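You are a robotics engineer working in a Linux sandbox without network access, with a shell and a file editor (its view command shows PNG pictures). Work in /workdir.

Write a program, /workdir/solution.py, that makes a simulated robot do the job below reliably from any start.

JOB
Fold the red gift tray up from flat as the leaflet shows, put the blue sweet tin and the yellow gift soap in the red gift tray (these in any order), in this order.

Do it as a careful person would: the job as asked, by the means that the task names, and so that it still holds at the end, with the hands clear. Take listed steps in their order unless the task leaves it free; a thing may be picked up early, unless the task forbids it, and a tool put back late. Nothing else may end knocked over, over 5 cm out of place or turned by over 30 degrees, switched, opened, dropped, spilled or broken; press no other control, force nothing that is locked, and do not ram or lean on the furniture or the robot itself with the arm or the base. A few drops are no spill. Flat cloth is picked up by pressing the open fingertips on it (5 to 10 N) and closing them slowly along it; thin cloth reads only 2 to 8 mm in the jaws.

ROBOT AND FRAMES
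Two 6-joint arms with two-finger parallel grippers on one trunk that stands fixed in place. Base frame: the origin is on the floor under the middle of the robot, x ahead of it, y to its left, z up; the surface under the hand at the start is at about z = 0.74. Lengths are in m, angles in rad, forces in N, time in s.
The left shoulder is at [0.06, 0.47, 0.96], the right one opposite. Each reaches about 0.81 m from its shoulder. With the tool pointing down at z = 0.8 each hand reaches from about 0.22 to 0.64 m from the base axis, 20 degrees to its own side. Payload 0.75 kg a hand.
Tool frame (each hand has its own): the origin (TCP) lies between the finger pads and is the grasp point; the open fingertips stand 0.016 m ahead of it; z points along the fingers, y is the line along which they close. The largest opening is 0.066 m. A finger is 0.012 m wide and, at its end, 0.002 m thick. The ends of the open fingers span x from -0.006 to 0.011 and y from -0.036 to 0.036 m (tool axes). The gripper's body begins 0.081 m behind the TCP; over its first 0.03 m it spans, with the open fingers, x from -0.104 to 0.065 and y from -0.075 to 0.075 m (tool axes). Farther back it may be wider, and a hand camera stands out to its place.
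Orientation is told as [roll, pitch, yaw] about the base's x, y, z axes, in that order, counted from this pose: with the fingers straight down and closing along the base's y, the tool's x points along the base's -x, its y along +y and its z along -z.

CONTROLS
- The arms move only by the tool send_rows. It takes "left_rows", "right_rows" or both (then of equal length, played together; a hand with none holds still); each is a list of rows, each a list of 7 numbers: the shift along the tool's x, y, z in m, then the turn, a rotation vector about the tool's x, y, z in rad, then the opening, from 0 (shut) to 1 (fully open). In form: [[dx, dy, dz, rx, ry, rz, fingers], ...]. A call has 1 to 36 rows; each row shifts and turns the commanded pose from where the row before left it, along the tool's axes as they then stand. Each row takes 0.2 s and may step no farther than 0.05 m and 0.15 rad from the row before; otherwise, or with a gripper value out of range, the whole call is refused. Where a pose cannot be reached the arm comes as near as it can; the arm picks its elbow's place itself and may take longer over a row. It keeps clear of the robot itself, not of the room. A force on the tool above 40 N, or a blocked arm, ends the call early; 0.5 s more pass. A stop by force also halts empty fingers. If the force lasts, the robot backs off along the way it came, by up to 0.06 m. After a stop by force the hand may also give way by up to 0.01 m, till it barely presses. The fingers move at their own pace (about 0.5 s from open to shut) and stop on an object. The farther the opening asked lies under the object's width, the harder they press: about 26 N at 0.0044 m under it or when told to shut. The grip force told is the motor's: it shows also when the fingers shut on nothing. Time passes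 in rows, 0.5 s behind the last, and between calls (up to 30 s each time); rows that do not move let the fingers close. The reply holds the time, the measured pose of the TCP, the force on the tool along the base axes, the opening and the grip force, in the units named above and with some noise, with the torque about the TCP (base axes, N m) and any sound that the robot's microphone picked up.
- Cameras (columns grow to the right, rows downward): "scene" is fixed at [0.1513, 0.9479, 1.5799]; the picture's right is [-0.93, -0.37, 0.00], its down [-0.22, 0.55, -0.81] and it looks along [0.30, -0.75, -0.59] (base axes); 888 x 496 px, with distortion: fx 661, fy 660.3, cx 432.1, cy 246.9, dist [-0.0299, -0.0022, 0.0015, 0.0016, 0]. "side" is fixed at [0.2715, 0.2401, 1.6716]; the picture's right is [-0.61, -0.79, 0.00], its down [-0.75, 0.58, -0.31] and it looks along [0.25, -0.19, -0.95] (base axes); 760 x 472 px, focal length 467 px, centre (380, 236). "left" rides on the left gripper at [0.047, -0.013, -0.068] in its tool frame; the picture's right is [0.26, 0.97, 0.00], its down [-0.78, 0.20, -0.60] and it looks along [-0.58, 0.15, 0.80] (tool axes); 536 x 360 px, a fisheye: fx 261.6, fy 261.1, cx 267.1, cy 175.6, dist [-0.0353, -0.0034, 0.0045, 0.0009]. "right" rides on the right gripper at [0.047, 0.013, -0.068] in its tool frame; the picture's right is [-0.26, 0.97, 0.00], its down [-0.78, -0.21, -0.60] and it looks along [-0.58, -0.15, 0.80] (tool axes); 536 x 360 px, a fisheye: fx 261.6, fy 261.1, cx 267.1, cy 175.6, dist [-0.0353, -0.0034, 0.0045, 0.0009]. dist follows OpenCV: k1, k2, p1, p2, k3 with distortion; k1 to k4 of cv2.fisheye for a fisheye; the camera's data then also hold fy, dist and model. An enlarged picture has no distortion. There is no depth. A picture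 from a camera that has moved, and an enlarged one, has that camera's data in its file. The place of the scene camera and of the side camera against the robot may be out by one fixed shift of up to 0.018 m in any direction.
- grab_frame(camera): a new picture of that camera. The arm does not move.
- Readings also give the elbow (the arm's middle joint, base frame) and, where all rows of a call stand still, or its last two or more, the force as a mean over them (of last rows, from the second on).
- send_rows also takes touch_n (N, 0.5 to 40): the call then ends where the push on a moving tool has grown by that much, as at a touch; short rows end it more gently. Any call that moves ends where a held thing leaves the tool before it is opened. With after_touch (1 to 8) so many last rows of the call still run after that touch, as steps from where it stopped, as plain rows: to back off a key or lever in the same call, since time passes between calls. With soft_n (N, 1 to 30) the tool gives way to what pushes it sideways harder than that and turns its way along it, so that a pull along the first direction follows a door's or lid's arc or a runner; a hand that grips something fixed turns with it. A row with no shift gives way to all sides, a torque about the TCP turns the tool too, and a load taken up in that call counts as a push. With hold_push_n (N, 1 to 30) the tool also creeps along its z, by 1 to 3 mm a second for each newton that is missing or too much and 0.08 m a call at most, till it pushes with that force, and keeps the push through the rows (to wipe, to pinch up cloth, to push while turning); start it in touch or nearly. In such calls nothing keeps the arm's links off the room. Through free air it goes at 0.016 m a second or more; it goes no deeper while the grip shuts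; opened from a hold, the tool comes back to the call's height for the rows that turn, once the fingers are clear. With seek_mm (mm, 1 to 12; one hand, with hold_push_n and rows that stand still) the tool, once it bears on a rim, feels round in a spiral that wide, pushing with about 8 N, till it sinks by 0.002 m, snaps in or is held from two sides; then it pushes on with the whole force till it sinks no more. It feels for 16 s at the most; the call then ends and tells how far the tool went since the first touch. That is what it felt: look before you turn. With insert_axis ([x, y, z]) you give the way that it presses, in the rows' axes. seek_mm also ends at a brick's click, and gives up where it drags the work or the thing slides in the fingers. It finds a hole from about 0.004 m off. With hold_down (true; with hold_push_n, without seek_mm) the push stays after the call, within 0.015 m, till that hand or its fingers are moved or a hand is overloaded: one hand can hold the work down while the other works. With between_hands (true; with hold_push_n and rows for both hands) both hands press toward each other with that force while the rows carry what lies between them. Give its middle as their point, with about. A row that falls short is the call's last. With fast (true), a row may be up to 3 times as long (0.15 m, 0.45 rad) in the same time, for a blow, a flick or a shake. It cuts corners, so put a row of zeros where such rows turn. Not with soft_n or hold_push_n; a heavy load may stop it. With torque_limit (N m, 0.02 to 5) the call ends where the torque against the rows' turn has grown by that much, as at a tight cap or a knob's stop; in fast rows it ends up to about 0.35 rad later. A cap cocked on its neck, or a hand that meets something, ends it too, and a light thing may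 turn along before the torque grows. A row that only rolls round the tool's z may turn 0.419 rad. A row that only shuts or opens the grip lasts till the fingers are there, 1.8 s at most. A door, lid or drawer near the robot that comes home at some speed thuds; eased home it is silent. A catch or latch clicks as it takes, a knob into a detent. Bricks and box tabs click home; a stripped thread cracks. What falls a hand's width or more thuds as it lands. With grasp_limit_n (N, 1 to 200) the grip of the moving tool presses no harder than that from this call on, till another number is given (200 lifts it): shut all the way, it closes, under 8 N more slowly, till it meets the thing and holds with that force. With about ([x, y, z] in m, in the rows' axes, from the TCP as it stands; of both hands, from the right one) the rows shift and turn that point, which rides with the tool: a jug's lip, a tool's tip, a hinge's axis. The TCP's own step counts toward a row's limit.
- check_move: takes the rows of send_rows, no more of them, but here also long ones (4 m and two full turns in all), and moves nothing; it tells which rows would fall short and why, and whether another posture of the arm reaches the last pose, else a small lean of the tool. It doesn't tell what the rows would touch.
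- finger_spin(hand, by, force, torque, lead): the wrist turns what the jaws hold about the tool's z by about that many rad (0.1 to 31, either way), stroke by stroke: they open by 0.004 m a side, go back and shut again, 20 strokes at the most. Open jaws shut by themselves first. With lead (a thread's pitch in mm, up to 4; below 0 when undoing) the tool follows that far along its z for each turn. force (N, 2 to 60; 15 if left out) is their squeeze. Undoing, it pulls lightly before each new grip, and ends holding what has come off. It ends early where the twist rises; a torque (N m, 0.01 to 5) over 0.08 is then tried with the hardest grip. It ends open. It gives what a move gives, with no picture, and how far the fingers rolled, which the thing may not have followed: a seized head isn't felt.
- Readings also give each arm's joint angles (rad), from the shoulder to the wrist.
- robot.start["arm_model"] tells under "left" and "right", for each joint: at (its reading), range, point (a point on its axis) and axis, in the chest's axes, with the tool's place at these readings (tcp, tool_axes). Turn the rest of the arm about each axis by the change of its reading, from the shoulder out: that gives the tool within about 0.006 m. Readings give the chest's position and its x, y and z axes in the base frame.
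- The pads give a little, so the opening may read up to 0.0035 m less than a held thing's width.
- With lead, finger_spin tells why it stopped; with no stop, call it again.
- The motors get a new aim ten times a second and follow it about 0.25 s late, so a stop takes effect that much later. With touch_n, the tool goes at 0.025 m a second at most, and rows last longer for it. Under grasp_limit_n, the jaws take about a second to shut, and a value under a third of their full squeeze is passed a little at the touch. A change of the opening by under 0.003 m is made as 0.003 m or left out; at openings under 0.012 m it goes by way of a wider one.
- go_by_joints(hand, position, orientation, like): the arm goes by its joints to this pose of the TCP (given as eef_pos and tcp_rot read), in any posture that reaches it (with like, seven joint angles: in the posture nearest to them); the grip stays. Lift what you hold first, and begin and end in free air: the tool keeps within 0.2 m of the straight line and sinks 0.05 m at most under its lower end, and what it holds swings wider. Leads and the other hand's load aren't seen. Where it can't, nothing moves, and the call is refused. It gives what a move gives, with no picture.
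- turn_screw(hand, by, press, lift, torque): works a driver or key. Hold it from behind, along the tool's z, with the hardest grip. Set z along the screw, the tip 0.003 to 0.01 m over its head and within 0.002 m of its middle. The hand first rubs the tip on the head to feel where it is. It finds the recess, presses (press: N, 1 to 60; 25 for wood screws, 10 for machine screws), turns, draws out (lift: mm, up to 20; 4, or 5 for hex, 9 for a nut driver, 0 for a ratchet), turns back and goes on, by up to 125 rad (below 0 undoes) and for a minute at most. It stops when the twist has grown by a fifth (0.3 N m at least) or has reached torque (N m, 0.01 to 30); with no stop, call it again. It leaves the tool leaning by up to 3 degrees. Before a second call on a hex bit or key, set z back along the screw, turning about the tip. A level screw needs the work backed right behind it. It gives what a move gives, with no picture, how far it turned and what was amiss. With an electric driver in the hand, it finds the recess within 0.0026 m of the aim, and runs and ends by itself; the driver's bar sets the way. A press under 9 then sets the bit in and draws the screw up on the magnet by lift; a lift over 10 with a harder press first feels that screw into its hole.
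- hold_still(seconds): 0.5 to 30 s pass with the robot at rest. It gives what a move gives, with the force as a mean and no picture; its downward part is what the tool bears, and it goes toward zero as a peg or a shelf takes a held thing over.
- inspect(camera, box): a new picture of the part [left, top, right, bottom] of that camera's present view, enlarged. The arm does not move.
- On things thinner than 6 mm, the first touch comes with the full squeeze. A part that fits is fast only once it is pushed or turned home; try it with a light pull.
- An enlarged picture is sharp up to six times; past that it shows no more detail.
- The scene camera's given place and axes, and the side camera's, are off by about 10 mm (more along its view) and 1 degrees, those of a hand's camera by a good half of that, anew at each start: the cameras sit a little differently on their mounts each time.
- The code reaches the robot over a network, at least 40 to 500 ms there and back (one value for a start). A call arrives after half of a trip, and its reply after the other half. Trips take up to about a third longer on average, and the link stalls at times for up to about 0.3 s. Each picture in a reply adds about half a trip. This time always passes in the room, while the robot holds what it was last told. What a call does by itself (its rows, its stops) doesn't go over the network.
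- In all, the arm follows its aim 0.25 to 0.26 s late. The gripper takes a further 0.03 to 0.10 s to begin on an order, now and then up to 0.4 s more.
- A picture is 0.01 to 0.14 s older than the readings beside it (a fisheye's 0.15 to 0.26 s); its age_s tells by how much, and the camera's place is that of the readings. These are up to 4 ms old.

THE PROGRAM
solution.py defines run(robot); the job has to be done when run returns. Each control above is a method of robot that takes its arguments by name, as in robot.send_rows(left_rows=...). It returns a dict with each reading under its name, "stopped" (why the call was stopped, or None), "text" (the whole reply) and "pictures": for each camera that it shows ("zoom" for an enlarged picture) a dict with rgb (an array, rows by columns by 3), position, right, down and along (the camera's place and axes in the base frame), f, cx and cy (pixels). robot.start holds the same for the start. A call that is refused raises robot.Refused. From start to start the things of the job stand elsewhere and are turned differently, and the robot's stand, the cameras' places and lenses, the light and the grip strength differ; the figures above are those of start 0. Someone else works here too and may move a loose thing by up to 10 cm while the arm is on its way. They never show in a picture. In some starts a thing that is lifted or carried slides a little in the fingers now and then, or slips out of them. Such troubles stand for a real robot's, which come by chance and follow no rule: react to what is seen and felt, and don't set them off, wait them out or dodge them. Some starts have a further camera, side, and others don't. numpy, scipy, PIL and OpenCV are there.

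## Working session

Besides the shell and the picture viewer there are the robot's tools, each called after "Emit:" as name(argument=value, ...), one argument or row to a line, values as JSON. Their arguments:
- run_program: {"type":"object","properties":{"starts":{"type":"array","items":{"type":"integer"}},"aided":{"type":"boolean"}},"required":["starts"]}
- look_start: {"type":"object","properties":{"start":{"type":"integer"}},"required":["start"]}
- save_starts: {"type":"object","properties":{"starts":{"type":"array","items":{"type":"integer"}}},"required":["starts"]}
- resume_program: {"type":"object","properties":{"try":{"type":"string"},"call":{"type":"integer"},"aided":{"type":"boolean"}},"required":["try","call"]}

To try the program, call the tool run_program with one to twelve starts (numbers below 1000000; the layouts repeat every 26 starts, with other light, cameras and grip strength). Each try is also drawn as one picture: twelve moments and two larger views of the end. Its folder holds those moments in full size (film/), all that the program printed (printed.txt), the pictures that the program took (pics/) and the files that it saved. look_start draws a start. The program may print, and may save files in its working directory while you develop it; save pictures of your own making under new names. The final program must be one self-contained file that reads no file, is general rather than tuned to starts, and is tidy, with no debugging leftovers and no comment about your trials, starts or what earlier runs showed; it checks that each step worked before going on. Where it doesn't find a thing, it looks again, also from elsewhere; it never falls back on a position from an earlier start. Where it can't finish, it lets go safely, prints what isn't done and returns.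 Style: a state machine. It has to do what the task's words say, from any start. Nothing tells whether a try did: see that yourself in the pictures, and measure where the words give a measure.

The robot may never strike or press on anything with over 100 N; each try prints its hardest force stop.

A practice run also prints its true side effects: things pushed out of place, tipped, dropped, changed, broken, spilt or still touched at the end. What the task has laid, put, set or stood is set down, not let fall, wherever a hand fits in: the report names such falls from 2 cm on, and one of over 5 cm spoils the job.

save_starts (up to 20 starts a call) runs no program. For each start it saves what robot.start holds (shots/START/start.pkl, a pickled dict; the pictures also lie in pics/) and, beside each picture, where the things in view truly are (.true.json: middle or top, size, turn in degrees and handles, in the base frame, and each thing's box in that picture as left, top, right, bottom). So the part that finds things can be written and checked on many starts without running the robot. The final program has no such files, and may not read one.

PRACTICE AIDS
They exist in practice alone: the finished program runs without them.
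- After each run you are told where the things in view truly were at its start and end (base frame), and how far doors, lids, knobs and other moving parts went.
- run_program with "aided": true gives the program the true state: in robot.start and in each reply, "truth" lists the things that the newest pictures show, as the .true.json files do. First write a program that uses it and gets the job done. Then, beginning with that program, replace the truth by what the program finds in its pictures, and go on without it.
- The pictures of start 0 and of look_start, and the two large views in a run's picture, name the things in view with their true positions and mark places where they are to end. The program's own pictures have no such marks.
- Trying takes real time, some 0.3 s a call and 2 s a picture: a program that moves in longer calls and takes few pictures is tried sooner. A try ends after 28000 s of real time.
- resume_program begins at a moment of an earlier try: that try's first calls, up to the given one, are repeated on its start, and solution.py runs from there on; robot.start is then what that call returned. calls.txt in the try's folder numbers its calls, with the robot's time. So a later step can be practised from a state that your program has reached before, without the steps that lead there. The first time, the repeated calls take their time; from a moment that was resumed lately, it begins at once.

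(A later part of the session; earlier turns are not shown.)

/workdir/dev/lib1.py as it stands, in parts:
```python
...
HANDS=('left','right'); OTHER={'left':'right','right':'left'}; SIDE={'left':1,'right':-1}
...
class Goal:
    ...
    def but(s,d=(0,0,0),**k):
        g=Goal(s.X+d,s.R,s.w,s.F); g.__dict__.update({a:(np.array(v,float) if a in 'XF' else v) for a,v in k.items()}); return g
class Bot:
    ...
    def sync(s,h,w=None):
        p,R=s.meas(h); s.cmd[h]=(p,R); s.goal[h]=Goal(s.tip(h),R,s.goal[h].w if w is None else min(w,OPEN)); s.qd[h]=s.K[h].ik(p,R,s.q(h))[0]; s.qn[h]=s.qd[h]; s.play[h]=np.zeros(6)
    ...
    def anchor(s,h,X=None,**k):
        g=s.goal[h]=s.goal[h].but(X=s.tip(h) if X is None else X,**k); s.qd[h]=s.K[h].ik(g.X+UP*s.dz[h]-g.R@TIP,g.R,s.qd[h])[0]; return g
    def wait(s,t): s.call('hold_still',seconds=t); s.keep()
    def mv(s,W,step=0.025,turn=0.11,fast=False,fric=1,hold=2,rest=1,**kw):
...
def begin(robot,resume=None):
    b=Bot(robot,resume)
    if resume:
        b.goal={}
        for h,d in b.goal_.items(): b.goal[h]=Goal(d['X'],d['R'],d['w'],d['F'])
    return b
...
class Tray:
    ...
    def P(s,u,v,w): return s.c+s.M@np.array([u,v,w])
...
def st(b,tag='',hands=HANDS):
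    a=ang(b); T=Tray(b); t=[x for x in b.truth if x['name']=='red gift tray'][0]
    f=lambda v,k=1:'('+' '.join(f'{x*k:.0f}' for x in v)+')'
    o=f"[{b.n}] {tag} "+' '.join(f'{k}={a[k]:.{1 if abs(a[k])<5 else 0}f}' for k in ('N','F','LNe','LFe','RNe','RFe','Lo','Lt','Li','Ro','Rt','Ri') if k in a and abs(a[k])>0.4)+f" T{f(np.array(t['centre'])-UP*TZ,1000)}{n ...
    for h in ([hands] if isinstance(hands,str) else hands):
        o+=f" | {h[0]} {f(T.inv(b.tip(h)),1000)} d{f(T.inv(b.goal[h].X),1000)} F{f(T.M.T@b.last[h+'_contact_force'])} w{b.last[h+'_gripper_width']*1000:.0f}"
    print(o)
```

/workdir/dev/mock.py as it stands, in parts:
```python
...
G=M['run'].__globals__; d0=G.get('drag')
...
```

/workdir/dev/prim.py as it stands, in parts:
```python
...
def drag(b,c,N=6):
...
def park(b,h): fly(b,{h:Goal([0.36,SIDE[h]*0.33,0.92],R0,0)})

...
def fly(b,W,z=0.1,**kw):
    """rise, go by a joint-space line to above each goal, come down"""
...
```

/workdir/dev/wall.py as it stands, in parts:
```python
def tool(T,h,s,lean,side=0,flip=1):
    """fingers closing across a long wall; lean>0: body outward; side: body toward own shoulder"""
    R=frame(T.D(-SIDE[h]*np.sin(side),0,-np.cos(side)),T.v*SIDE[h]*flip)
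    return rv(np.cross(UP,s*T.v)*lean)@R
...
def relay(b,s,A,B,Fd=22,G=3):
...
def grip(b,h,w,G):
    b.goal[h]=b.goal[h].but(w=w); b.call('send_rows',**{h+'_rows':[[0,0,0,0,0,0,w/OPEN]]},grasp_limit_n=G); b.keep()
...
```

```bash
cd /workdir; ls; ls dev; ls runs | tail -5; cat dev/lib1.py
```

```text
dev
pics
runs
shots
solution.py
start0
coll.py
e1.py
e10.py
e11.py
e12.py
e13.py
e14.py
e15.py
e2.py
e3.py
e3a.py
e4.py
e5.py
e6.py
e7.py
e8.py
e9.py
fitk.py
fitk2.py
grid.py
lib0.py
lib1.py
mock.py
mont.py
ortho.py
prim.py
t1.py
t2.py
t3.py
t4.py
wall.py
032_start4
033_start4
034_start4
035_start4
036_start4
import numpy as np, cv2, pickle, builtins
from PIL import Image
import os; REAL=os.getcwd()!='/tmp/mock'
np.set_printoptions(precision=4, suppress=True, linewidth=200)
_log=open('log.txt','w') if __name__!='lib1' else None
def print(*a,**k): builtins.print(*a,**k,file=_log,flush=True)
from scipy.spatial.transform import Rotation as Rot
STD=('time_s','left_eef','right_eef','left_tcp','right_tcp','left_contact','right_contact','left_torque','right_torque','left_gripper','right_gripper','left_joint ','right_joint ','left_elbow','right_elbow','left joints allow','right joints allow','chest ','left_mean','right_mean','stops so far')
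def extra(r): return [l for l in r['text'].split('\n') if not l.startswith(STD)]
R0=np.diag([-1.,1.,-1.]); UP=np.array([0,0,1.]); TIP=np.array([0.0025,0,0.016]); TZ=0.74; OPEN=0.066
HANDS=('left','right'); OTHER={'left':'right','right':'left'}; SIDE={'left':1,'right':-1}
def rpy2R(r): return Rot.from_euler('xyz',r).as_matrix()@R0
def R2rpy(R): return Rot.from_matrix(R@R0).as_euler('xyz')
def rv(v): return cv2.Rodrigues(np.asarray(v,float))[0]
def logR(R): return Rot.from_matrix(R).as_rotvec()
def unit(v): v=np.asarray(v,float); return v/max(np.linalg.norm(v),1e-9)
def frame(z,y):
    z=unit(z); y=np.asarray(y,float); y=unit(y-z*(y@z)); return np.column_stack([np.cross(y,z),y,z])
class Kin:
    def __init__(s,start,h):
        m=start['arm_model'][h]; k=[0,1,3,4,5,6]; s.k=k
        s.at=np.array(m['at'])[k]; s.rng=np.array(m['range'])[k]; c=np.array(start['chest position'])
        s.pt=np.array(m['point'])[k]+c; s.ax=np.array([unit(a) for a in np.array(m['axis'])[k]])
        s.p=np.array(m['tcp'])+c; U,_,V=np.linalg.svd(np.array(m['tool_axes']).T); s.R=U@V
    def fk(s,q,full=False):
        R=np.eye(3); t=np.zeros(3); P=[];A=[]
        for i in range(6):
            P.append(R@s.pt[i]+t); A.append(R@s.ax[i])
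            Ri=rv(s.ax[i]*(q[i]-s.at[i])); t=R@(s.pt[i]-Ri@s.pt[i])+t; R=R@Ri
        p=R@s.p+t; R=R@s.R
        return (p,R,np.array(P),np.array(A)) if full else (p,R)
    def jac(s,q):
        p,R,P,A=s.fk(q,True); return np.vstack([np.cross(A,p-P).T,A.T])
    def ik(s,p,R,q=None,it=60):
        q=s.at.copy() if q is None else np.array(q,float)
        for _ in range(it):
            p0,Rc,P,A=s.fk(q,True); e=np.r_[p-p0,0.3*cv2.Rodrigues(R@Rc.T)[0].ravel()]
            if np.linalg.norm(e)<1e-4: break
            J=np.vstack([np.cross(A,p0-P).T,0.3*A.T]); dq=J.T@np.linalg.solve(J@J.T+1e-4*np.eye(6),e)
            q=np.clip(q+dq*min(1,0.4/np.abs(dq).max()),s.rng[:,0],s.rng[:,1])
        return q,np.linalg.norm(e)
def proj(P,X):
    d=np.atleast_2d(X)-P['position']; c=np.stack([d@P['right'],d@P['down'],d@P['along']],-1); x=c[:,0]/c[:,2]; y=c[:,1]/c[:,2]
    m=P.get('model')
    if m=='fisheye':
        r=np.hypot(c[:,0],c[:,1]); th=np.arctan2(r,c[:,2]); k=P['dist']; t=th*(1+k[0]*th**2+k[1]*th**4+k[2]*th**6+k[3]*th**8); x=c[:,0]/r*t; y=c[:,1]/r*t
    elif m=='radial':
        k1,k2,p1,p2,k3=P['dist']; r2=x*x+y*y; f=1+k1*r2+k2*r2**2+k3*r2**3; x,y=x*f+2*p1*x*y+p2*(r2+2*x*x),y*f+p1*(r2+2*y*y)+2*p2*x*y
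    return np.stack([P['cx']+P['f']*x,P['cy']+P.get('fy',P['f'])*y],-1)
KJ=np.array([100,200,300,40,60,20.]); DEAD=np.array([3,17,8,5,5,4])*1e-3; BIAS=np.array([-1,-7,0,-3,-1,0])*1e-3
class Goal:
    def __init__(s,X,R,w=0,F=(0,0,0),finger=0):
        s.R=R; s.w=w; s.F=np.array(F,float); s.X=np.array(X,float)-finger*R[:,1]*w/2
    def but(s,d=(0,0,0),**k):
        g=Goal(s.X+d,s.R,s.w,s.F); g.__dict__.update({a:(np.array(v,float) if a in 'XF' else v) for a,v in k.items()}); return g
class Bot:
    def __init__(s,robot,resume=None):
        s.r=robot; s.start=robot.start; s.n=0; s.S={}
        if resume:
            d='/workdir/runs/'+resume[0]; s.start=pickle.load(open(d+'/start.pkl','rb'))
            s.S={k:v for k,v in pickle.load(open(d+'/states.pkl','rb')).items() if k<=resume[1]}
        pickle.dump(s.start,open('start.pkl','wb'))
        s.K={h:Kin(s.start,h) for h in HANDS}
        if resume: s.__dict__.update(pickle.loads(s.S[max(s.S)])); s.n=resume[1]; return
        s.last=robot.start; s.truth=s.last.get('truth'); s.cmd={}; s.goal={}; s.qd={}; s.qn={}; s.play={}; s.dz={'left':0,'right':0}
        for h in HANDS: s.sync(h,s.last[h+'_gripper_width'])
    def sync(s,h,w=None):
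        p,R=s.meas(h); s.cmd[h]=(p,R); s.goal[h]=Goal(s.tip(h),R,s.goal[h].w if w is None else min(w,OPEN)); s.qd[h]=s.K[h].ik(p,R,s.q(h))[0]; s.qn[h]=s.qd[h]; s.play[h]=np.zeros(6)
    def meas(s,h): return np.array(s.last[h+'_eef_pos']),rpy2R(s.last[h+'_tcp_rot'])
    def tip(s,h): p,R=s.meas(h); return p+R@TIP-UP*s.dz[h]
    def q(s,h): return np.array(s.last[h+'_joint angles'])[[0,1,3,4,5,6]]
    def call(s,name,**kw):
        r=getattr(s.r,name)(**kw); s.n+=1
        if r.get('truth'):
            t={x['name']:x for x in s.truth}; t.update({x['name']:x for x in r['truth']}); s.truth=list(t.values())
        if 'left_eef_pos' in r:
            s.last=r
            if extra(r) and r['text']: print('   EXTRA',s.n,[x[:60] for x in extra(r)])
        return r
    def keep(s):
        s.S[s.n]=pickle.dumps({k:(getattr(s,k) if k!='last' else {a:v for a,v in s.last.items() if a!='pictures'}) for k in ('cmd','qd','qn','play','last','truth','dz')}|{'goal_':{h:vars(g) for h,g in s.goal.items()}}); pickle.dump(s.S,open('states.pkl','wb'))
    def anchor(s,h,X=None,**k):
        g=s.goal[h]=s.goal[h].but(X=s.tip(h) if X is None else X,**k); s.qd[h]=s.K[h].ik(g.X+UP*s.dz[h]-g.R@TIP,g.R,s.qd[h])[0]; return g
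    def wait(s,t): s.call('hold_still',seconds=t); s.keep()
    def mv(s,W,step=0.025,turn=0.11,fast=False,fric=1,hold=2,rest=1,**kw):
        W={h:(w if isinstance(w,list) else [w]) for h,w in W.items()}
        ns=np.ones(len(next(iter(W.values()))),int)
        for h,w in W.items():
            for k,(a,g) in enumerate(zip([s.goal[h]]+w,w)):
                ns[k]=max(ns[k],np.ceil(max(np.linalg.norm(g.X-a.X)/step,np.linalg.norm(logR(a.R.T@g.R))/turn,np.linalg.norm(g.F-a.F)/(20 if fast else 6))-1e-6))
        C={}; QQ={h:[] for h in W}
        for h,w in W.items():
            C[h]=[]
            for a,g,n in zip([s.goal[h]]+w,w,ns):
                wv=logR(a.R.T@g.R)
                for t in np.arange(1,n+1)/n:
                    R=a.R@rv(wv*t); X=a.X+(g.X-a.X)*t+UP*s.dz[h]; F=a.F+(g.F-a.F)*t
                    q,e=s.K[h].ik(X-R@TIP,R,s.qd[h])
                    if e>1e-3: raise RuntimeError(f'IK FAIL {h} {X} {q} {e}')
                    qn=q+s.K[h].jac(q).T@np.r_[F,np.cross(R@TIP,F)]/KJ+BIAS
                    play=np.clip((q-s.qd[h])/0.0015,-1,1); s.qd[h]=q; QQ[h].append(q)
                    C[h].append((*s.K[h].fk(qn+DEAD*play*fric),a.w+(g.w-a.w)*t))
            C[h]+=[C[h][-1]]*hold+[(*s.K[h].fk(qn),g.w)]*rest
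            s.goal[h]=w[-1]
        cl=min(clearance(s.K,{h:QQ[h][i] if h in W else s.qd[h] for h in HANDS},{h:C[h][i][2] if h in W else s.goal[h].w for h in HANDS}) for i in list(range(0,sum(ns),3))+[-1])
        if cl<0.015: print(f'   CLOSE {cl*1000:.0f}')
        rows={h:[] for h in W}; k=3 if fast else 1
        for i in range(sum(ns)+hold+rest):
            n=int(max(np.ceil(max(np.linalg.norm(C[h][i][0]-s.cmd[h][0])/0.049,np.linalg.norm(logR(s.cmd[h][1].T@C[h][i][1]))/0.149)/k+1e-9) for h in W))
            for h in W:
                p,R=s.cmd[h]; p1,R1,w=C[h][i]; r=logR(R.T@R1)/n
                for _ in range(n): rows[h].append([float(x) for x in (*(R.T@(p1-p)/n),*r,min(1,max(0,w/OPEN)))]); R=R@rv(r)
                s.cmd[h]=(p1,R1)
        if fast: kw['fast']=True
        for i in range(0,len(next(iter(rows.values()))),36):
            r=s.call('send_rows',**{h+'_rows':v[i:i+36] for h,v in rows.items()},**kw)
            if r['stopped'] or 'short' in r['text']:
                for h in HANDS: s.sync(h)
                break
        s.keep(); return r
def begin(robot,resume=None):
    b=Bot(robot,resume)
    if resume:
        b.goal={}
        for h,d in b.goal_.items(): b.goal[h]=Goal(d['X'],d['R'],d['w'],d['F'])
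    return b
def zoom(b,cam,X,half,name=None):
    P=b.start['pictures'][cam]; u,v=proj(P,X)[0]; w=half*P['f']/np.linalg.norm(X-P['position']); H,W=P['rgb'].shape[:2]; h=w*H/W
    u=np.clip(u,w,W-w); v=np.clip(v,h,H-h)
    Z=b.call('inspect',camera=cam,box=[int(u-w),int(v-h),int(u+w),int(v+h)])['pictures']['zoom']; b.keep()
    if name: pickle.dump((Z,{k:v for k,v in b.last.items() if k!='pictures'},b.truth),open(name+'.pkl','wb'))
    return Z
def snap(b,cam,name=None):
    Z=b.call('grab_frame',camera=cam)['pictures'][cam]; b.keep()
    if name: pickle.dump((Z,{k:v for k,v in b.last.items() if k!='pictures'},b.truth),open(name+'.pkl','wb'))
    return Z
class Tray:
    def __init__(s,b=None,c=None,u=None):
        if b is not None:
            t=[x for x in b.truth if x['name']=='red gift tray'][0]; c=t['centre']; a=np.radians(t['yaw']); u=np.array([np.cos(a),np.sin(a),0])
            s.flip=u[1]<0
            if s.flip: u=-u
        s.c=np.array([*c[:2],TZ]); s.u=np.array(u,float); s.v=np.array([u[1],-u[0],0]); s.M=np.column_stack([s.u,s.v,UP])
    def P(s,u,v,w): return s.c+s.M@np.array([u,v,w])
    def D(s,u,v,w): return unit(s.M@np.array([u,v,w]))
    def inv(s,X): return s.M.T@(X-s.c)
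def ang(b):
    fl=Tray(b).flip; o={}
    for x in b.truth:
        if 'now' in x and 'tray' in x['name']:
            w=x['name'].split()[3:]; mp={'left':'L' if fl else 'R','right':'R' if fl else 'L','front':'N' if fl else 'F','back':'F' if fl else 'N','wall':'','ear':'e','inner':'i','outer':'o','top':'t'}
            o[''.join(mp[k] for k in w)]=x['now']
    return o
def st(b,tag='',hands=HANDS):
    a=ang(b); T=Tray(b); t=[x for x in b.truth if x['name']=='red gift tray'][0]
    f=lambda v,k=1:'('+' '.join(f'{x*k:.0f}' for x in v)+')'
    o=f"[{b.n}] {tag} "+' '.join(f'{k}={a[k]:.{1 if abs(a[k])<5 else 0}f}' for k in ('N','F','LNe','LFe','RNe','RFe','Lo','Lt','Li','Ro','Rt','Ri') if k in a and abs(a[k])>0.4)+f" T{f(np.array(t['centre'])-UP*TZ,1000)}{np.degrees(np.arctan2(-T.u[0],T.u[1])):.0f}/{t['tilt']}"
    for h in ([hands] if isinstance(hands,str) else hands):
        o+=f" | {h[0]} {f(T.inv(b.tip(h)),1000)} d{f(T.inv(b.goal[h].X),1000)} F{f(T.M.T@b.last[h+'_contact_force'])} w{b.last[h+'_gripper_width']*1000:.0f}"
    print(o)
```

```bash
cd /workdir/dev; cat coll.py prim.py wall.py e15.py; cat mock.py
```

```text
from scipy.spatial import cKDTree
def _box(x,y,z,d=0.008):
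    g=np.meshgrid(*[np.linspace(a,c,int(np.ceil((c-a)/d))+1) for a,c in (x,y,z)],indexing='ij'); P=np.stack([a.ravel() for a in g],1)
    return P[np.any([np.isclose(P[:,i],e) for i,r in enumerate((x,y,z)) for e in r],0)]
_BODY=np.vstack([_box((-0.022,0.022),(-0.075,0.075),(-0.10,-0.072)),_box((0.03,0.065),(-0.03,0.03),(-0.10,-0.06)),_box((-0.104,-0.02),(-0.028,0.028),(-0.14,-0.085)),_box((-0.035,0.035),(-0.04,0.04),(-0.22,-0.10))])
_FING=np.array([(0.0025+sx*(0.006+0.29*min(d,0.065)),y,0.016-d) for d in np.linspace(0,0.088,15) for sx in (-1,0,1) for y in (0.087*d,0.002+min(0.47*d,0.03))])
def hand_pts(K,q,w):
    p,R,P,A=K.fk(q,True); f=_FING+[0,w/2,0]
    return np.vstack([f,f*[1,-1,1],_BODY])@R.T+p, P[2]+np.linspace(0,1,12)[:,None]*(P[4]-P[2])
def clearance(K,q,w):
    (a,fa),(c,fc)=[hand_pts(K[h],q[h],w[h]) for h in HANDS]; ta=cKDTree(a); tc=cKDTree(c)
    return min(ta.query(c)[0].min(),ta.query(fc)[0].min()-0.045,tc.query(fa)[0].min()-0.045)
def pinR(T,h,lean=0.7): return frame(T.D(-SIDE[h]*lean,0,-1),T.D(0,SIDE[h],0))
def pinU(T,h,lean=0.6): return frame(T.D(-SIDE[h]*lean,0,-1),T.u)
def hop(b,h,z=0.1): g=b.goal[h]; return Goal(g.X+UP*max(0,TZ+z-g.X[2]),g.R,g.w)
def press(b,P,N):
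    """P: hand -> (point, R). come down and press"""
    fly(b,{h:Goal(X+UP*0.02,R) for h,(X,R) in P.items()})
    b.mv({h:Goal(X,R,F=-UP*6) for h,(X,R) in P.items()},step=0.005)
    for h,(X,R) in P.items(): b.dz[h]+=b.tip(h)[2]-X[2]; b.anchor(h)
    b.mv({h:b.goal[h].but(F=-UP*N) for h in P})
def rise(b,hands,z=0.1):
    b.mv({h:[b.goal[h].but(F=(0,0,0)),b.goal[h].but(UP*(TZ+z-b.goal[h].X[2]),F=(0,0,0))] for h in hands})

def drag(b,c,N=6):
    T=Tray(b); press(b,{h:(T.P(SIDE[h]*0.08,0,0.002),pinU(T,h,0.55)) for h in HANDS},N)
    a=np.arctan2(-T.u[0],T.u[1]); W={h:[] for h in HANDS}; at={h:T.inv(b.tip(h))*[1,1,0]+UP*0.002 for h in HANDS}
    for t in np.linspace(0,1,6)[1:]:
        T1=Tray(c=T.c[:2]+(np.array(c)-T.c[:2])*t,u=[-np.sin(a*(1-t)),np.cos(a*(1-t)),0])
        for h in HANDS: X=T1.P(*at[h]); W[h].append(Goal(X,pinU(T1,h,0.55),F=-UP*N+0.4*N*unit(X-T.P(*at[h]))))
    b.mv(W,step=0.012,fric=0); 0
    for k in range(3):
        e={h:(W[h][-1].X-b.tip(h))*[1,1,0] for h in HANDS}
        if max(np.linalg.norm(x) for x in e.values())<0.004: break
        b.mv({h:b.goal[h].but(e[h]) for h in HANDS},step=0.005,fric=0); 0
    for h in HANDS: b.anchor(h)
    rise(b,HANDS); st(b,'dragged',[])
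def park(b,h): fly(b,{h:Goal([0.36,SIDE[h]*0.33,0.92],R0,0)})

def pinch(b,h,E,o,y,key,top=0.7,Fd=22,grip=3,push=6,hold=5):
    """E: point on the free edge; o: outward; y: tool y direction (+-o)"""
    out=np.sign(y@o); Rl=lambda a:frame(-o*np.sin(a)-UP*np.cos(a),y)
    fz=lambda k:b.tip(h)+k*out*b.meas(h)[1][:,1]*b.last[h+'_gripper_width']/2
    def show(tag): st(b,f'{tag} zo={1000*(fz(1)[2]-TZ):.1f} zi={1000*(fz(-1)[2]-TZ):.1f} g={b.last[h+"_gripper_force"]} tq={np.cross(o,UP)@b.last[h+"_torque"]:.2f}',h)
    A=E+o*0.010
    b.mv({h:[hop(b,h,0.07),Goal(A+UP*0.07,Rl(0.14),OPEN,finger=out),Goal(A+UP*0.02,Rl(0.14),OPEN,finger=out)]})
    b.mv({h:Goal(A,Rl(0.14),OPEN,-UP*8,out)},step=0.005); show('out')
    b.dz[h]+=fz(1)[2]-A[2]; b.anchor(h)
    b.mv({h:[Goal(A,Rl(0.14),OPEN,-UP*4,out),Goal(E-o*0.002,Rl(0.14),OPEN,-UP*4-o*3,out)]},step=0.004); show('slid')
    g=b.anchor(h); X=fz(1); X[2]=TZ
    b.mv({h:[g.but(F=-UP*Fd),g.but(F=-UP*Fd-o*push)]}); show('load')
    def at(a):
        G=Goal(X,Rl(a),OPEN,-UP*Fd-o*push,out) if a>0.024 else Goal(X-o*OPEN+UP*0.0016,Rl(a),OPEN,-UP*Fd-o*push,-out)
        G.w=0.05; return G
    b.goal[h]=b.goal[h].but(w=0.05)
    for aa in (0.1,0.05,0.0,-0.05,-0.1):
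        b.mv({h:at(aa)},turn=0.01,grasp_limit_n=grip,hold=0,rest=0); show(f'rot{aa:.2f}')
    for aa in (-0.2,-0.35,-top):
        b.mv({h:at(aa)},turn=0.03); show(f'rot{aa:.2f}')
    b.wait(hold); show('held')
    g=b.anchor(h); b.mv({h:[g.but(w=OPEN,F=-UP*Fd),g.but(w=OPEN,F=(0,0,0)),g.but(UP*0.05,w=OPEN,F=(0,0,0))]},grasp_limit_n=200); show('off')

def solve(b,h,g):
    K=b.K[h]; p=g.X+UP*b.dz[h]-g.R@TIP; d=p-K.pt[1]; q=K.at.copy(); q[0]+=np.arctan2(d[1],d[0])-np.arctan2(*(K.p-K.pt[1])[1::-1]); q[1:5]=(0.5,1.0,0,1.4)
    x=np.cross(g.R[:,2],K.fk(q)[1][:,2]); Rn=rv(unit(x)*np.arcsin(min(1,np.linalg.norm(x))))@g.R
    r=logR(K.fk(q)[1].T@Rn)[2]*np.sign(K.fk(q,True)[3][5]@K.fk(q)[1][:,2]); q[5]=np.clip((q[5]+r+np.pi)%(2*np.pi)-np.pi,-3,3)
    return K.ik(p,g.R,q)
def fly(b,W,z=0.1,**kw):
    """rise, go by a joint-space line to above each goal, come down"""
    P={}
    for h,g in W.items():
        a=hop(b,h,z); top=g.but(UP*max(0,TZ+z-g.X[2]),F=(0,0,0)); K=b.K[h]
        q0=K.ik(a.X+UP*b.dz[h]-a.R@TIP,a.R,b.qd[h])[0]; q1,e=solve(b,h,top)
        if e>1e-3: raise RuntimeError(f'NO POSE {h} {top.X} {q1}')
        P[h]=[a]
        for t in np.linspace(0,1,7)[1:]:
            p,R=K.fk(q0+(q1-q0)*t); X=p+R@TIP-UP*b.dz[h]; P[h].append(Goal(X,R,a.w+(g.w-a.w)*t))
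        P[h].append(g)
    return b.mv(P,step=0.04,turn=0.14,**kw)
def tool(T,h,s,lean,side=0,flip=1):
    """fingers closing across a long wall; lean>0: body outward; side: body toward own shoulder"""
    R=frame(T.D(-SIDE[h]*np.sin(side),0,-np.cos(side)),T.v*SIDE[h]*flip)
    return rv(np.cross(UP,s*T.v)*lean)@R
def finger(b,h,d):
    y=b.meas(h)[1][:,1]; return b.tip(h)+y*np.sign(y@d)*b.last[h+'_gripper_width']/2
def FG(X,R,d,w=OPEN,F=(0,0,0)): return Goal(X,R,w,F,np.sign(R[:,1]@d))
def relay(b,s,A,B,Fd=22,G=3):
    T=Tray(b); o=s*T.v; key='N' if s<0 else 'F'; ax=np.cross(o,UP)
    R=lambda h,a,side=0:tool(T,h,s,a,side,-1)
    E={h:T.P(SIDE[h]*0.08,s*0.123,0) for h in HANDS}; L=[]
    def show(t): L.append(f"{t}:{ang(b)[key]:.1f}/s{(T.c-Tray(b).c)@o*1000:.0f}"+''.join('[w%.0f q%.1f %.0f,%.1f]'%(b.last[h+'_gripper_width']*1000,ax@b.last[h+'_torque'],s*Tray(b).inv(finger(b,h,o))[1]*1000-123,(finger(b,h,o)[2]-TZ)*1000) for h in (A,B)))
    def flush(): print(f'[{b.n}]',' '.join(L)); L.clear()
    fly(b,{h:FG(E[h]+o*0.01+UP*0.02,R(h,0.14),o) for h in HANDS},0.08,grasp_limit_n=200)
    b.mv({h:FG(E[h]+o*0.01,R(h,0.14),o,F=-UP*8) for h in HANDS},step=0.005)
    for h in HANDS: b.dz[h]+=finger(b,h,o)[2]-TZ; b.anchor(h)
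    b.mv({h:FG(E[h]-o*0.002,R(h,0.14),o,F=-UP*6-o*3) for h in HANDS},step=0.003); show('slid')
    X={h:finger(b,h,o)*[1,1,0]+UP*TZ for h in HANDS}; F=-UP*Fd-o*5
    b.anchor(A); b.anchor(B)
    b.mv({h:FG(X[h],R(h,0.14),o,F=F) for h in HANDS}); a={h:0.14 for h in HANDS}; todo=list(HANDS)
    while todo:
        for h in todo: a[h]-=0.02
        b.mv({h:FG(X[h],R(h,a[h]),o,F=F) for h in todo},turn=0.01,hold=0,rest=0)
        todo=[h for h in todo if ax@b.last[h+'_torque']>0.1 and a[h]>-0.15]
    show(f'a{a[A]:.2f},{a[B]:.2f}')
    Xi={h:b.goal[h].X-R(h,a[h])[:,1]*np.sign(R(h,a[h])[:,1]@o)*OPEN/2 for h in HANDS}
    sweep=lambda h,x,w:b.mv({h:FG(Xi[h],R(h,x),-o,F=F).but(w=w)},turn=0.01,hold=0,rest=0)
    def shut(h,w,G): b.goal[h]=b.goal[h].but(w=w); b.mv({h:b.goal[h].but()},hold=3,rest=0,fric=0,grasp_limit_n=G)
    b.mv({A:FG(X[A],R(A,a[A]+0.03),o,F=F)},turn=0.01,hold=0,rest=0)
    shut(A,0.05,G); show('shut')
    sweep(A,a[A]-0.04,0.05); show('up'); sweep(A,a[A]-0.08,0.05); show('up')
    shut(B,0.04,4); show('B'); shut(A,OPEN,G); show('open'); flush()
    for x in (0.1,0.2,0.35,0.5):
        sweep(B,a[B]-x,0.04); show(f'{x}')
        if ang(b)[key]<2 and REAL: break
    flush()
    return ang(b)[key]>20 or not REAL
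def grip(b,h,w,G):
    b.goal[h]=b.goal[h].but(w=w); b.call('send_rows',**{h+'_rows':[[0,0,0,0,0,0,w/OPEN]]},grasp_limit_n=G); b.keep()
def stand(b,s,A,B):
    T=Tray(b); o=s*T.v; R=lambda h,a,side=0:tool(T,h,s,a,side,-1)
    uA=T.inv(b.tip(A))[0]; g=b.anchor(A); P=lambda v,z:T.P(uA,s*v,z)
    b.mv({A:[g.but(F=(0,0,0)),Goal(P(0.091,0.006),R(A,0),OPEN)]},step=0.004); grip(b,A,0.034,3); st(b,'touch')
    grip(b,B,OPEN,200); st(b,'B open')
    b.mv({A:[Goal(P(0.083,0.014),R(A,0),0.034),Goal(P(0.071,0.02),R(A,0),0.034)]},step=0.003,grasp_limit_n=10); st(b,'arc')
    grip(b,A,0,10); st(b,'clamp')
    g=b.anchor(B,w=OPEN); b.mv({B:[g.but(F=(0,0,0)),g.but(UP*0.09,F=(0,0,0))]}); park(b,B); st(b,'clamp',A)
    grip(b,A,OPEN,200); st(b,'let go',[])
def crease(b,s,A,top=0.75,hold=30):
    T=Tray(b); o=s*T.v; R=lambda a:tool(T,A,s,a,0.2); key='N' if s<0 else 'F'; th=np.radians(ang(b)[key]); z=0.02
    mid=0.071+np.cos(th)*(0.052+z/max(np.sin(th),0.6))/2
    fly(b,{A:Goal(T.P(SIDE[A]*0.06,s*mid,z),R(0),OPEN)},0.08); grip(b,A,0,10); st(b,'clamp',A)
    H1=b.tip(A)*[1,1,0]+UP*TZ; H1[0]=0.37+s*0.071
    arc=lambda a:Goal(H1+z*(UP*np.cos(a)+o*np.sin(a)),R(a),0.0)
    b.mv({A:[arc(a) for a in np.linspace(0,-top,5)]},step=0.012,turn=0.08); st(b,'over',A)
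    b.wait(hold); st(b,'held',A)
    b.mv({A:[arc(a) for a in np.linspace(-top,0,5)[1:]]},turn=0.08); grip(b,A,OPEN,200); st(b,'free',[]); rise(b,[A]); b.wait(20); st(b,'later',[])
def run(robot):
    b=begin(robot,('035_start4',30) if REAL else None)
    if not REAL: drag(b,(0.43,0)); relay(b,-1,'left','right')
    stand(b,-1,'left','right'); crease(b,-1,'left')
    drag(b,(0.345,0))
    if relay(b,1,'left','right'): stand(b,1,'left','right'); crease(b,1,'left')
"""kinematic stand-in: catches code errors and IK failures. usage: mock.py RUNFOLDER"""
import sys,os,pickle,runpy,copy,numpy as np
os.makedirs('/tmp/mock',exist_ok=True); os.chdir('/tmp/mock')
M=runpy.run_path(os.environ.get('S','/workdir/solution.py'))
class Robot:
    class Refused(Exception): pass
    def __init__(s):
        s.start=pickle.load(open('/workdir/runs/'+(sys.argv[1] if len(sys.argv)>1 else '024_start4')+'/start.pkl','rb')); s.r=dict(s.start); s.r['text']=''; s.r['stopped']=None
        s.K={h:M['Kin'](s.start,h) for h in M['HANDS']}; s.n=0; s.up={}
    def send_rows(s,**k):
        s.r=dict(s.r); s.n+=1
        for h in M['HANDS']:
            if h+'_rows' not in k: continue
            p=np.array(s.r[h+'_eef_pos'])-[0,0,s.up.get(h,0)]; R=M['rpy2R'](s.r[h+'_tcp_rot']); q=np.array(s.r[h+'_joint angles'])[[0,1,3,4,5,6]]
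            assert len(k[h+'_rows'])<=36
            for r in k[h+'_rows']:
                p=p+R@r[:3]; R=R@M['rv'](r[3:6]); q,e=s.K[h].ik(p,R,q)
                if e>2e-3: print('mock: row short',s.n,h,p,e)
            s.up[h]=max(0,0.74-min((p+R@[0.0025,y*r[6]*0.033,0.016])[2] for y in (1,-1))); p=p+[0,0,s.up[h]]
            s.r[h+'_eef_pos']=list(p); s.r[h+'_tcp_rot']=list(M['R2rpy'](R)); s.r[h+'_joint angles']=list(np.insert(q,2,0)); s.r[h+'_gripper_width']=r[6]*0.066
        return s.r
    def hold_still(s,**k): return s.r
    def grab_frame(s,camera): return s.r
    def inspect(s,camera,box): r=dict(s.r); r['pictures']={'zoom':s.r['pictures'][camera]}; return r
G=M['run'].__globals__; d0=G.get('drag')
def drag(b,c,*a,**k):
    d0(b,c,*a,**k)
    for t in b.truth:
        if t['name']=='red gift tray': t['centre']=[*c[:2],0.741]; t['yaw']=-90+np.degrees(c[2] if len(c)>2 else 0)
G['drag']=drag
M['run'](Robot()); print(open('log.txt').read()[-600:])
```

View /workdir/start0/pics/000_scene.png

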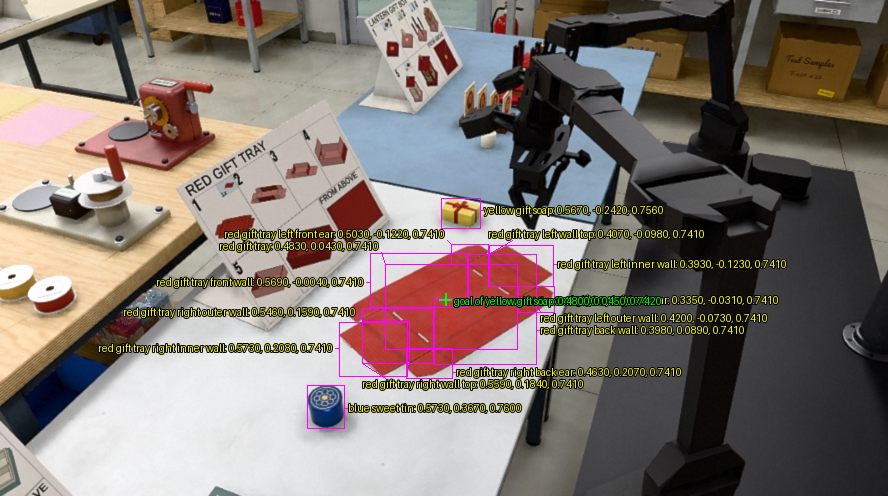

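```bash
cd /workdir/dev; python - <<'E'
s=open('lib1.py').read()
s=s.replace("for h in HANDS: s.sync(h)\n                break","for h in W: s.sync(h)\n                break")
open('lib1.py','w').write(s)
E
cat > e16.py <<'E'
def wallG(T,h,s,u,th,r,w,F=0,flip=-1):
    o=s*T.v; return Goal(T.P(u,s*0.071,0.001)+r*(o*np.cos(th)+UP*np.sin(th)),tool(T,h,s,np.pi/2-th,0,flip),w,-UP*F)
def shift(T,d): return Tray(c=T.c[:2]+d,u=T.u)
def run(robot):
    b=begin(robot,('035_start4',30) if REAL else None)
    if not REAL: drag(b,(0.43,0)); relay(b,-1,'left','right')
    A,B,s='left','right',-1; T=Tray(b); u=0.07; d=np.radians
    g=b.anchor(A); G=lambda th,r,w,F=0,T=T:wallG(T,A,s,u,d(th),r,w,F)
    b.mv({A:[g.but(F=(0,0,0)),g.but(UP*0.015,F=(0,0,0),w=0.06),G(45,0.024,0.03)]},grasp_limit_n=200); st(b,'at')
    grip(b,A,0,200); st(b,'clamp')
    grip(b,B,OPEN,200); st(b,'B open')
    g=b.anchor(B,w=OPEN); b.mv({B:[g.but(F=(0,0,0)),g.but(UP*0.09,F=(0,0,0))]}); park(b,B); st(b,'B off',A)
    T2=shift(T,[0,0.08])
    b.mv({A:[G(th,0.024,0,4) for th in (45,60,75,90)]}); st(b,'up',A)
    b.mv({A:G(90,0.024,0,2,T2)}); st(b,'moved',A)
    for top,hold in ((125,0),(125,10),(125,30),(125,60),(135,30)):
        b.mv({A:[G(th,0.024,0,5,T2) for th in np.linspace(90,top,4)]}); st(b,'over',A)
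        for k in range(int(np.ceil(hold/30))): b.wait(min(30,hold))
        b.mv({A:[G(th,0.024,0,2,T2) for th in np.linspace(top,80,4)]}); grip(b,A,0.04,200); st(b,f'free {hold}',[]); b.wait(10); st(b,'later',[]); grip(b,A,0,200)
E
cat lib1.py coll.py prim.py wall.py e16.py > ../solution.py; python mock.py
```

```text
Traceback (most recent call last):
  File "/workdir/dev/mock.py", line 31, in <module>
    M['run'](Robot()); print(open('log.txt').read()[-600:])
    ~~~~~~~~^^^^^^^^^
  File "/workdir/solution.py", line 305, in run
    b.mv({A:[g.but(F=(0,0,0)),g.but(UP*0.015,F=(0,0,0),w=0.06),G(45,0.024,0.03)]},grasp_limit_n=200); st(b,'at')
    ~~~~^^^^^^^^^^^^^^^^^^^^^^^^^^^^^^^^^^^^^^^^^^^^^^^^^^^^^^^^^^^^^^^^^^^^^^^^^^^^^^^^^^^^^^^^^^^^
  File "/workdir/solution.py", line 99, in mv
    if e>1e-3: raise RuntimeError(f'IK FAIL {h} {X} {q} {e}')
               ^^^^^^^^^^^^^^^^^^^^^^^^^^^^^^^^^^^^^^^^^^^^^^
RuntimeError: IK FAIL left [0.3449 0.0843 0.757 ] [ 1.1139  0.6194  1.774  -0.7162  0.6599  3.0543] 0.0557779814839114
```

```bash
cd /workdir/dev; python - <<'E'
s=open('e16.py').read()
s=s.replace("flip=-1):","flip=1):")
s=s.replace("b.mv({A:[g.but(F=(0,0,0)),g.but(UP*0.015,F=(0,0,0),w=0.06),G(45,0.024,0.03)]},grasp_limit_n=200); st(b,'at')",
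"b.mv({A:[g.but(F=(0,0,0)),g.but(UP*0.07+T.u*0.02,F=(0,0,0)),g.but(UP*0.08+T.u*0.08,F=(0,0,0))]}); st(b,'out',B); fly(b,{A:G(45,0.08,0.03)},0.08); b.mv({A:G(45,0.024,0.03)},step=0.012,grasp_limit_n=200); st(b,'at')")
open('e16.py','w').write(s)
E
cat lib1.py coll.py prim.py wall.py e16.py > ../solution.py; python mock.py; grep CLOSE /tmp/mock/log.txt
```

```text
30 0 1)0/0 | l (152 -56 17) d(150 -57 21) F(-0 0 0) w0
[33] free 0  T(430 0 1)0/0
[34] later  T(430 0 1)0/0
[36] over  T(430 0 1)0/0 | l (152 -56 17) d(150 -57 21) F(-0 0 0) w0
[39] free 10  T(430 0 1)0/0
[40] later  T(430 0 1)0/0
[42] over  T(430 0 1)0/0 | l (152 -56 17) d(150 -57 21) F(-0 0 0) w0
[45] free 30  T(430 0 1)0/0
[46] later  T(430 0 1)0/0
[48] over  T(430 0 1)0/0 | l (152 -56 17) d(150 -57 21) F(-0 0 0) w0
[52] free 60  T(430 0 1)0/0
[53] later  T(430 0 1)0/0
[55] over  T(430 0 1)0/0 | l (152 -52 13) d(150 -54 18) F(-0 0 0) w0
[58] free 30  T(430 0 1)0/0
[59] later  T(430 0 1)0/0
```

Emit:
resume_program(
  try="035_start4",
  call=30,
  aided=true,
)

```text
start 4: the program ran to its end; ended at 312 s after 39 calls; force stops 0; side effects: gift tray front is still touched; picture: runs/037_start4/film.png
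truly, at the start (base frame, m): red gift tray middle [0.444, -0.026, 0.741], turned -85.0 degrees; blue sweet tin middle [0.352, 0.346, 0.76], turned 5.0 degrees; red gift tray inside top [0.448, -0.025, 0.742], turned -85.0 degrees; yellow gift soap middle [0.5, -0.3, 0.756], turned 172.0 degrees; red gift tray left inner wall middle [0.427, 0.162, 0.741], turned to 0.0 degrees (shut 90.0, open 0.0); red gift tray left wall top middle [0.429, 0.134, 0.741], turned to 0.0 degrees (shut 90.0, open 0.0); red gift tray left outer wall middle [0.432, 0.106, 0.741], turned to 0.0 degrees (shut 90.0, open 0.0); red gift tray left front ear middle [0.336, 0.1, 0.741], turned to 0.0 degrees (shut 90.0, open 0.0); red gift tray left back ear middle [0.527, 0.118, 0.741], turned to 0.0 degrees (shut 90.0, open 0.0); red gift tray right front ear middle [0.361, -0.169, 0.741], turned to 0.0 degrees (shut 90.0, open 0.0); red gift tray front wall middle [0.347, -0.034, 0.741], turned to 0.0 degrees (shut 90.0, open 0.0); red gift tray right outer wall middle [0.456, -0.157, 0.741], turned to 0.0 degrees (shut 90.0, open 0.0); red gift tray right wall top middle [0.459, -0.185, 0.741], turned to 0.0 degrees (shut 90.0, open 0.0); red gift tray right inner wall middle [0.462, -0.213, 0.741], turned to 0.0 degrees (shut 90.0, open 0.0); red gift tray back wall middle [0.541, -0.017, 0.741], turned to 0.0 degrees (shut 90.0, open 0.0); red gift tray right back ear middle [0.552, -0.151, 0.741], turned to 0.0 degrees (shut 90.0, open 0.0)
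truly, at the end (base frame, m): red gift tray middle [0.45, 0.087, 0.741], turned -94.0 degrees; blue sweet tin middle [0.352, 0.346, 0.76], turned 5.0 degrees; red gift tray inside top [0.454, 0.087, 0.742], turned -94.0 degrees; yellow gift soap middle [0.5, -0.3, 0.756], turned 172.0 degrees; red gift tray front wall middle [0.374, 0.093, 0.766], turned to 77.0 degrees (shut 90.0, open 0.0); red gift tray left front ear middle [0.384, 0.227, 0.765], turned to 0.2 degrees (shut 90.0, open 0.0); red gift tray left outer wall middle [0.46, 0.219, 0.741], turned to 0.0 degrees (shut 90.0, open 0.0); red gift tray left wall top middle [0.462, 0.247, 0.741], turned to -0.0 degrees (shut 90.0, open 0.0); red gift tray left inner wall middle [0.464, 0.275, 0.741], turned to 0.0 degrees (shut 90.0, open 0.0); red gift tray right front ear middle [0.365, -0.042, 0.765], turned to -0.1 degrees (shut 90.0, open 0.0); red gift tray back wall middle [0.547, 0.08, 0.741], turned to 0.1 degrees (shut 90.0, open 0.0); red gift tray left back ear middle [0.555, 0.215, 0.741], turned to 0.3 degrees (shut 90.0, open 0.0); red gift tray right outer wall middle [0.441, -0.045, 0.741], turned to 0.2 degrees (shut 90.0, open 0.0); red gift tray right wall top middle [0.439, -0.073, 0.741], turned to -0.0 degrees (shut 90.0, open 0.0); red gift tray right inner wall middle [0.437, -0.101, 0.741], turned to -0.0 degrees (shut 90.0, open 0.0); red gift tray right back ear middle [0.536, -0.054, 0.742], turned to 1.1 degrees (shut 90.0, open 0.0)
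truly, parts that move: red gift tray left inner wall turns from 90 (shut) to 0 (open) degrees: 0 at the start, 0 to 0 on the way, 0 at the end; red gift tray left wall top turns from 90 (shut) to 0 (open) degrees: 0 at the start, 0 to 0 on the way, -0 at the end; red gift tray left outer wall turns from 90 (shut) to 0 (open) degrees: 0 at the start, 0 to 0.3 on the way, 0 at the end; red gift tray left front ear turns from 90 (shut) to 0 (open) degrees: 0 at the start, 0 to 0.5 on the way, 0.2 at the end; red gift tray left back ear turns from 90 (shut) to 0 (open) degrees: 0 at the start, 0 to 0.4 on the way, 0.3 at the end; red gift tray right front ear turns from 90 (shut) to 0 (open) degrees: 0 at the start, -0.1 to 0.6 on the way, -0.1 at the end; red gift tray front wall turns from 90 (shut) to 0 (open) degrees: 0 at the start, 0 to 133.6 on the way, 77 at the end; red gift tray right outer wall turns from 90 (shut) to 0 (open) degrees: 0 at the start, 0 to 2.4 on the way, 0.2 at the end
```

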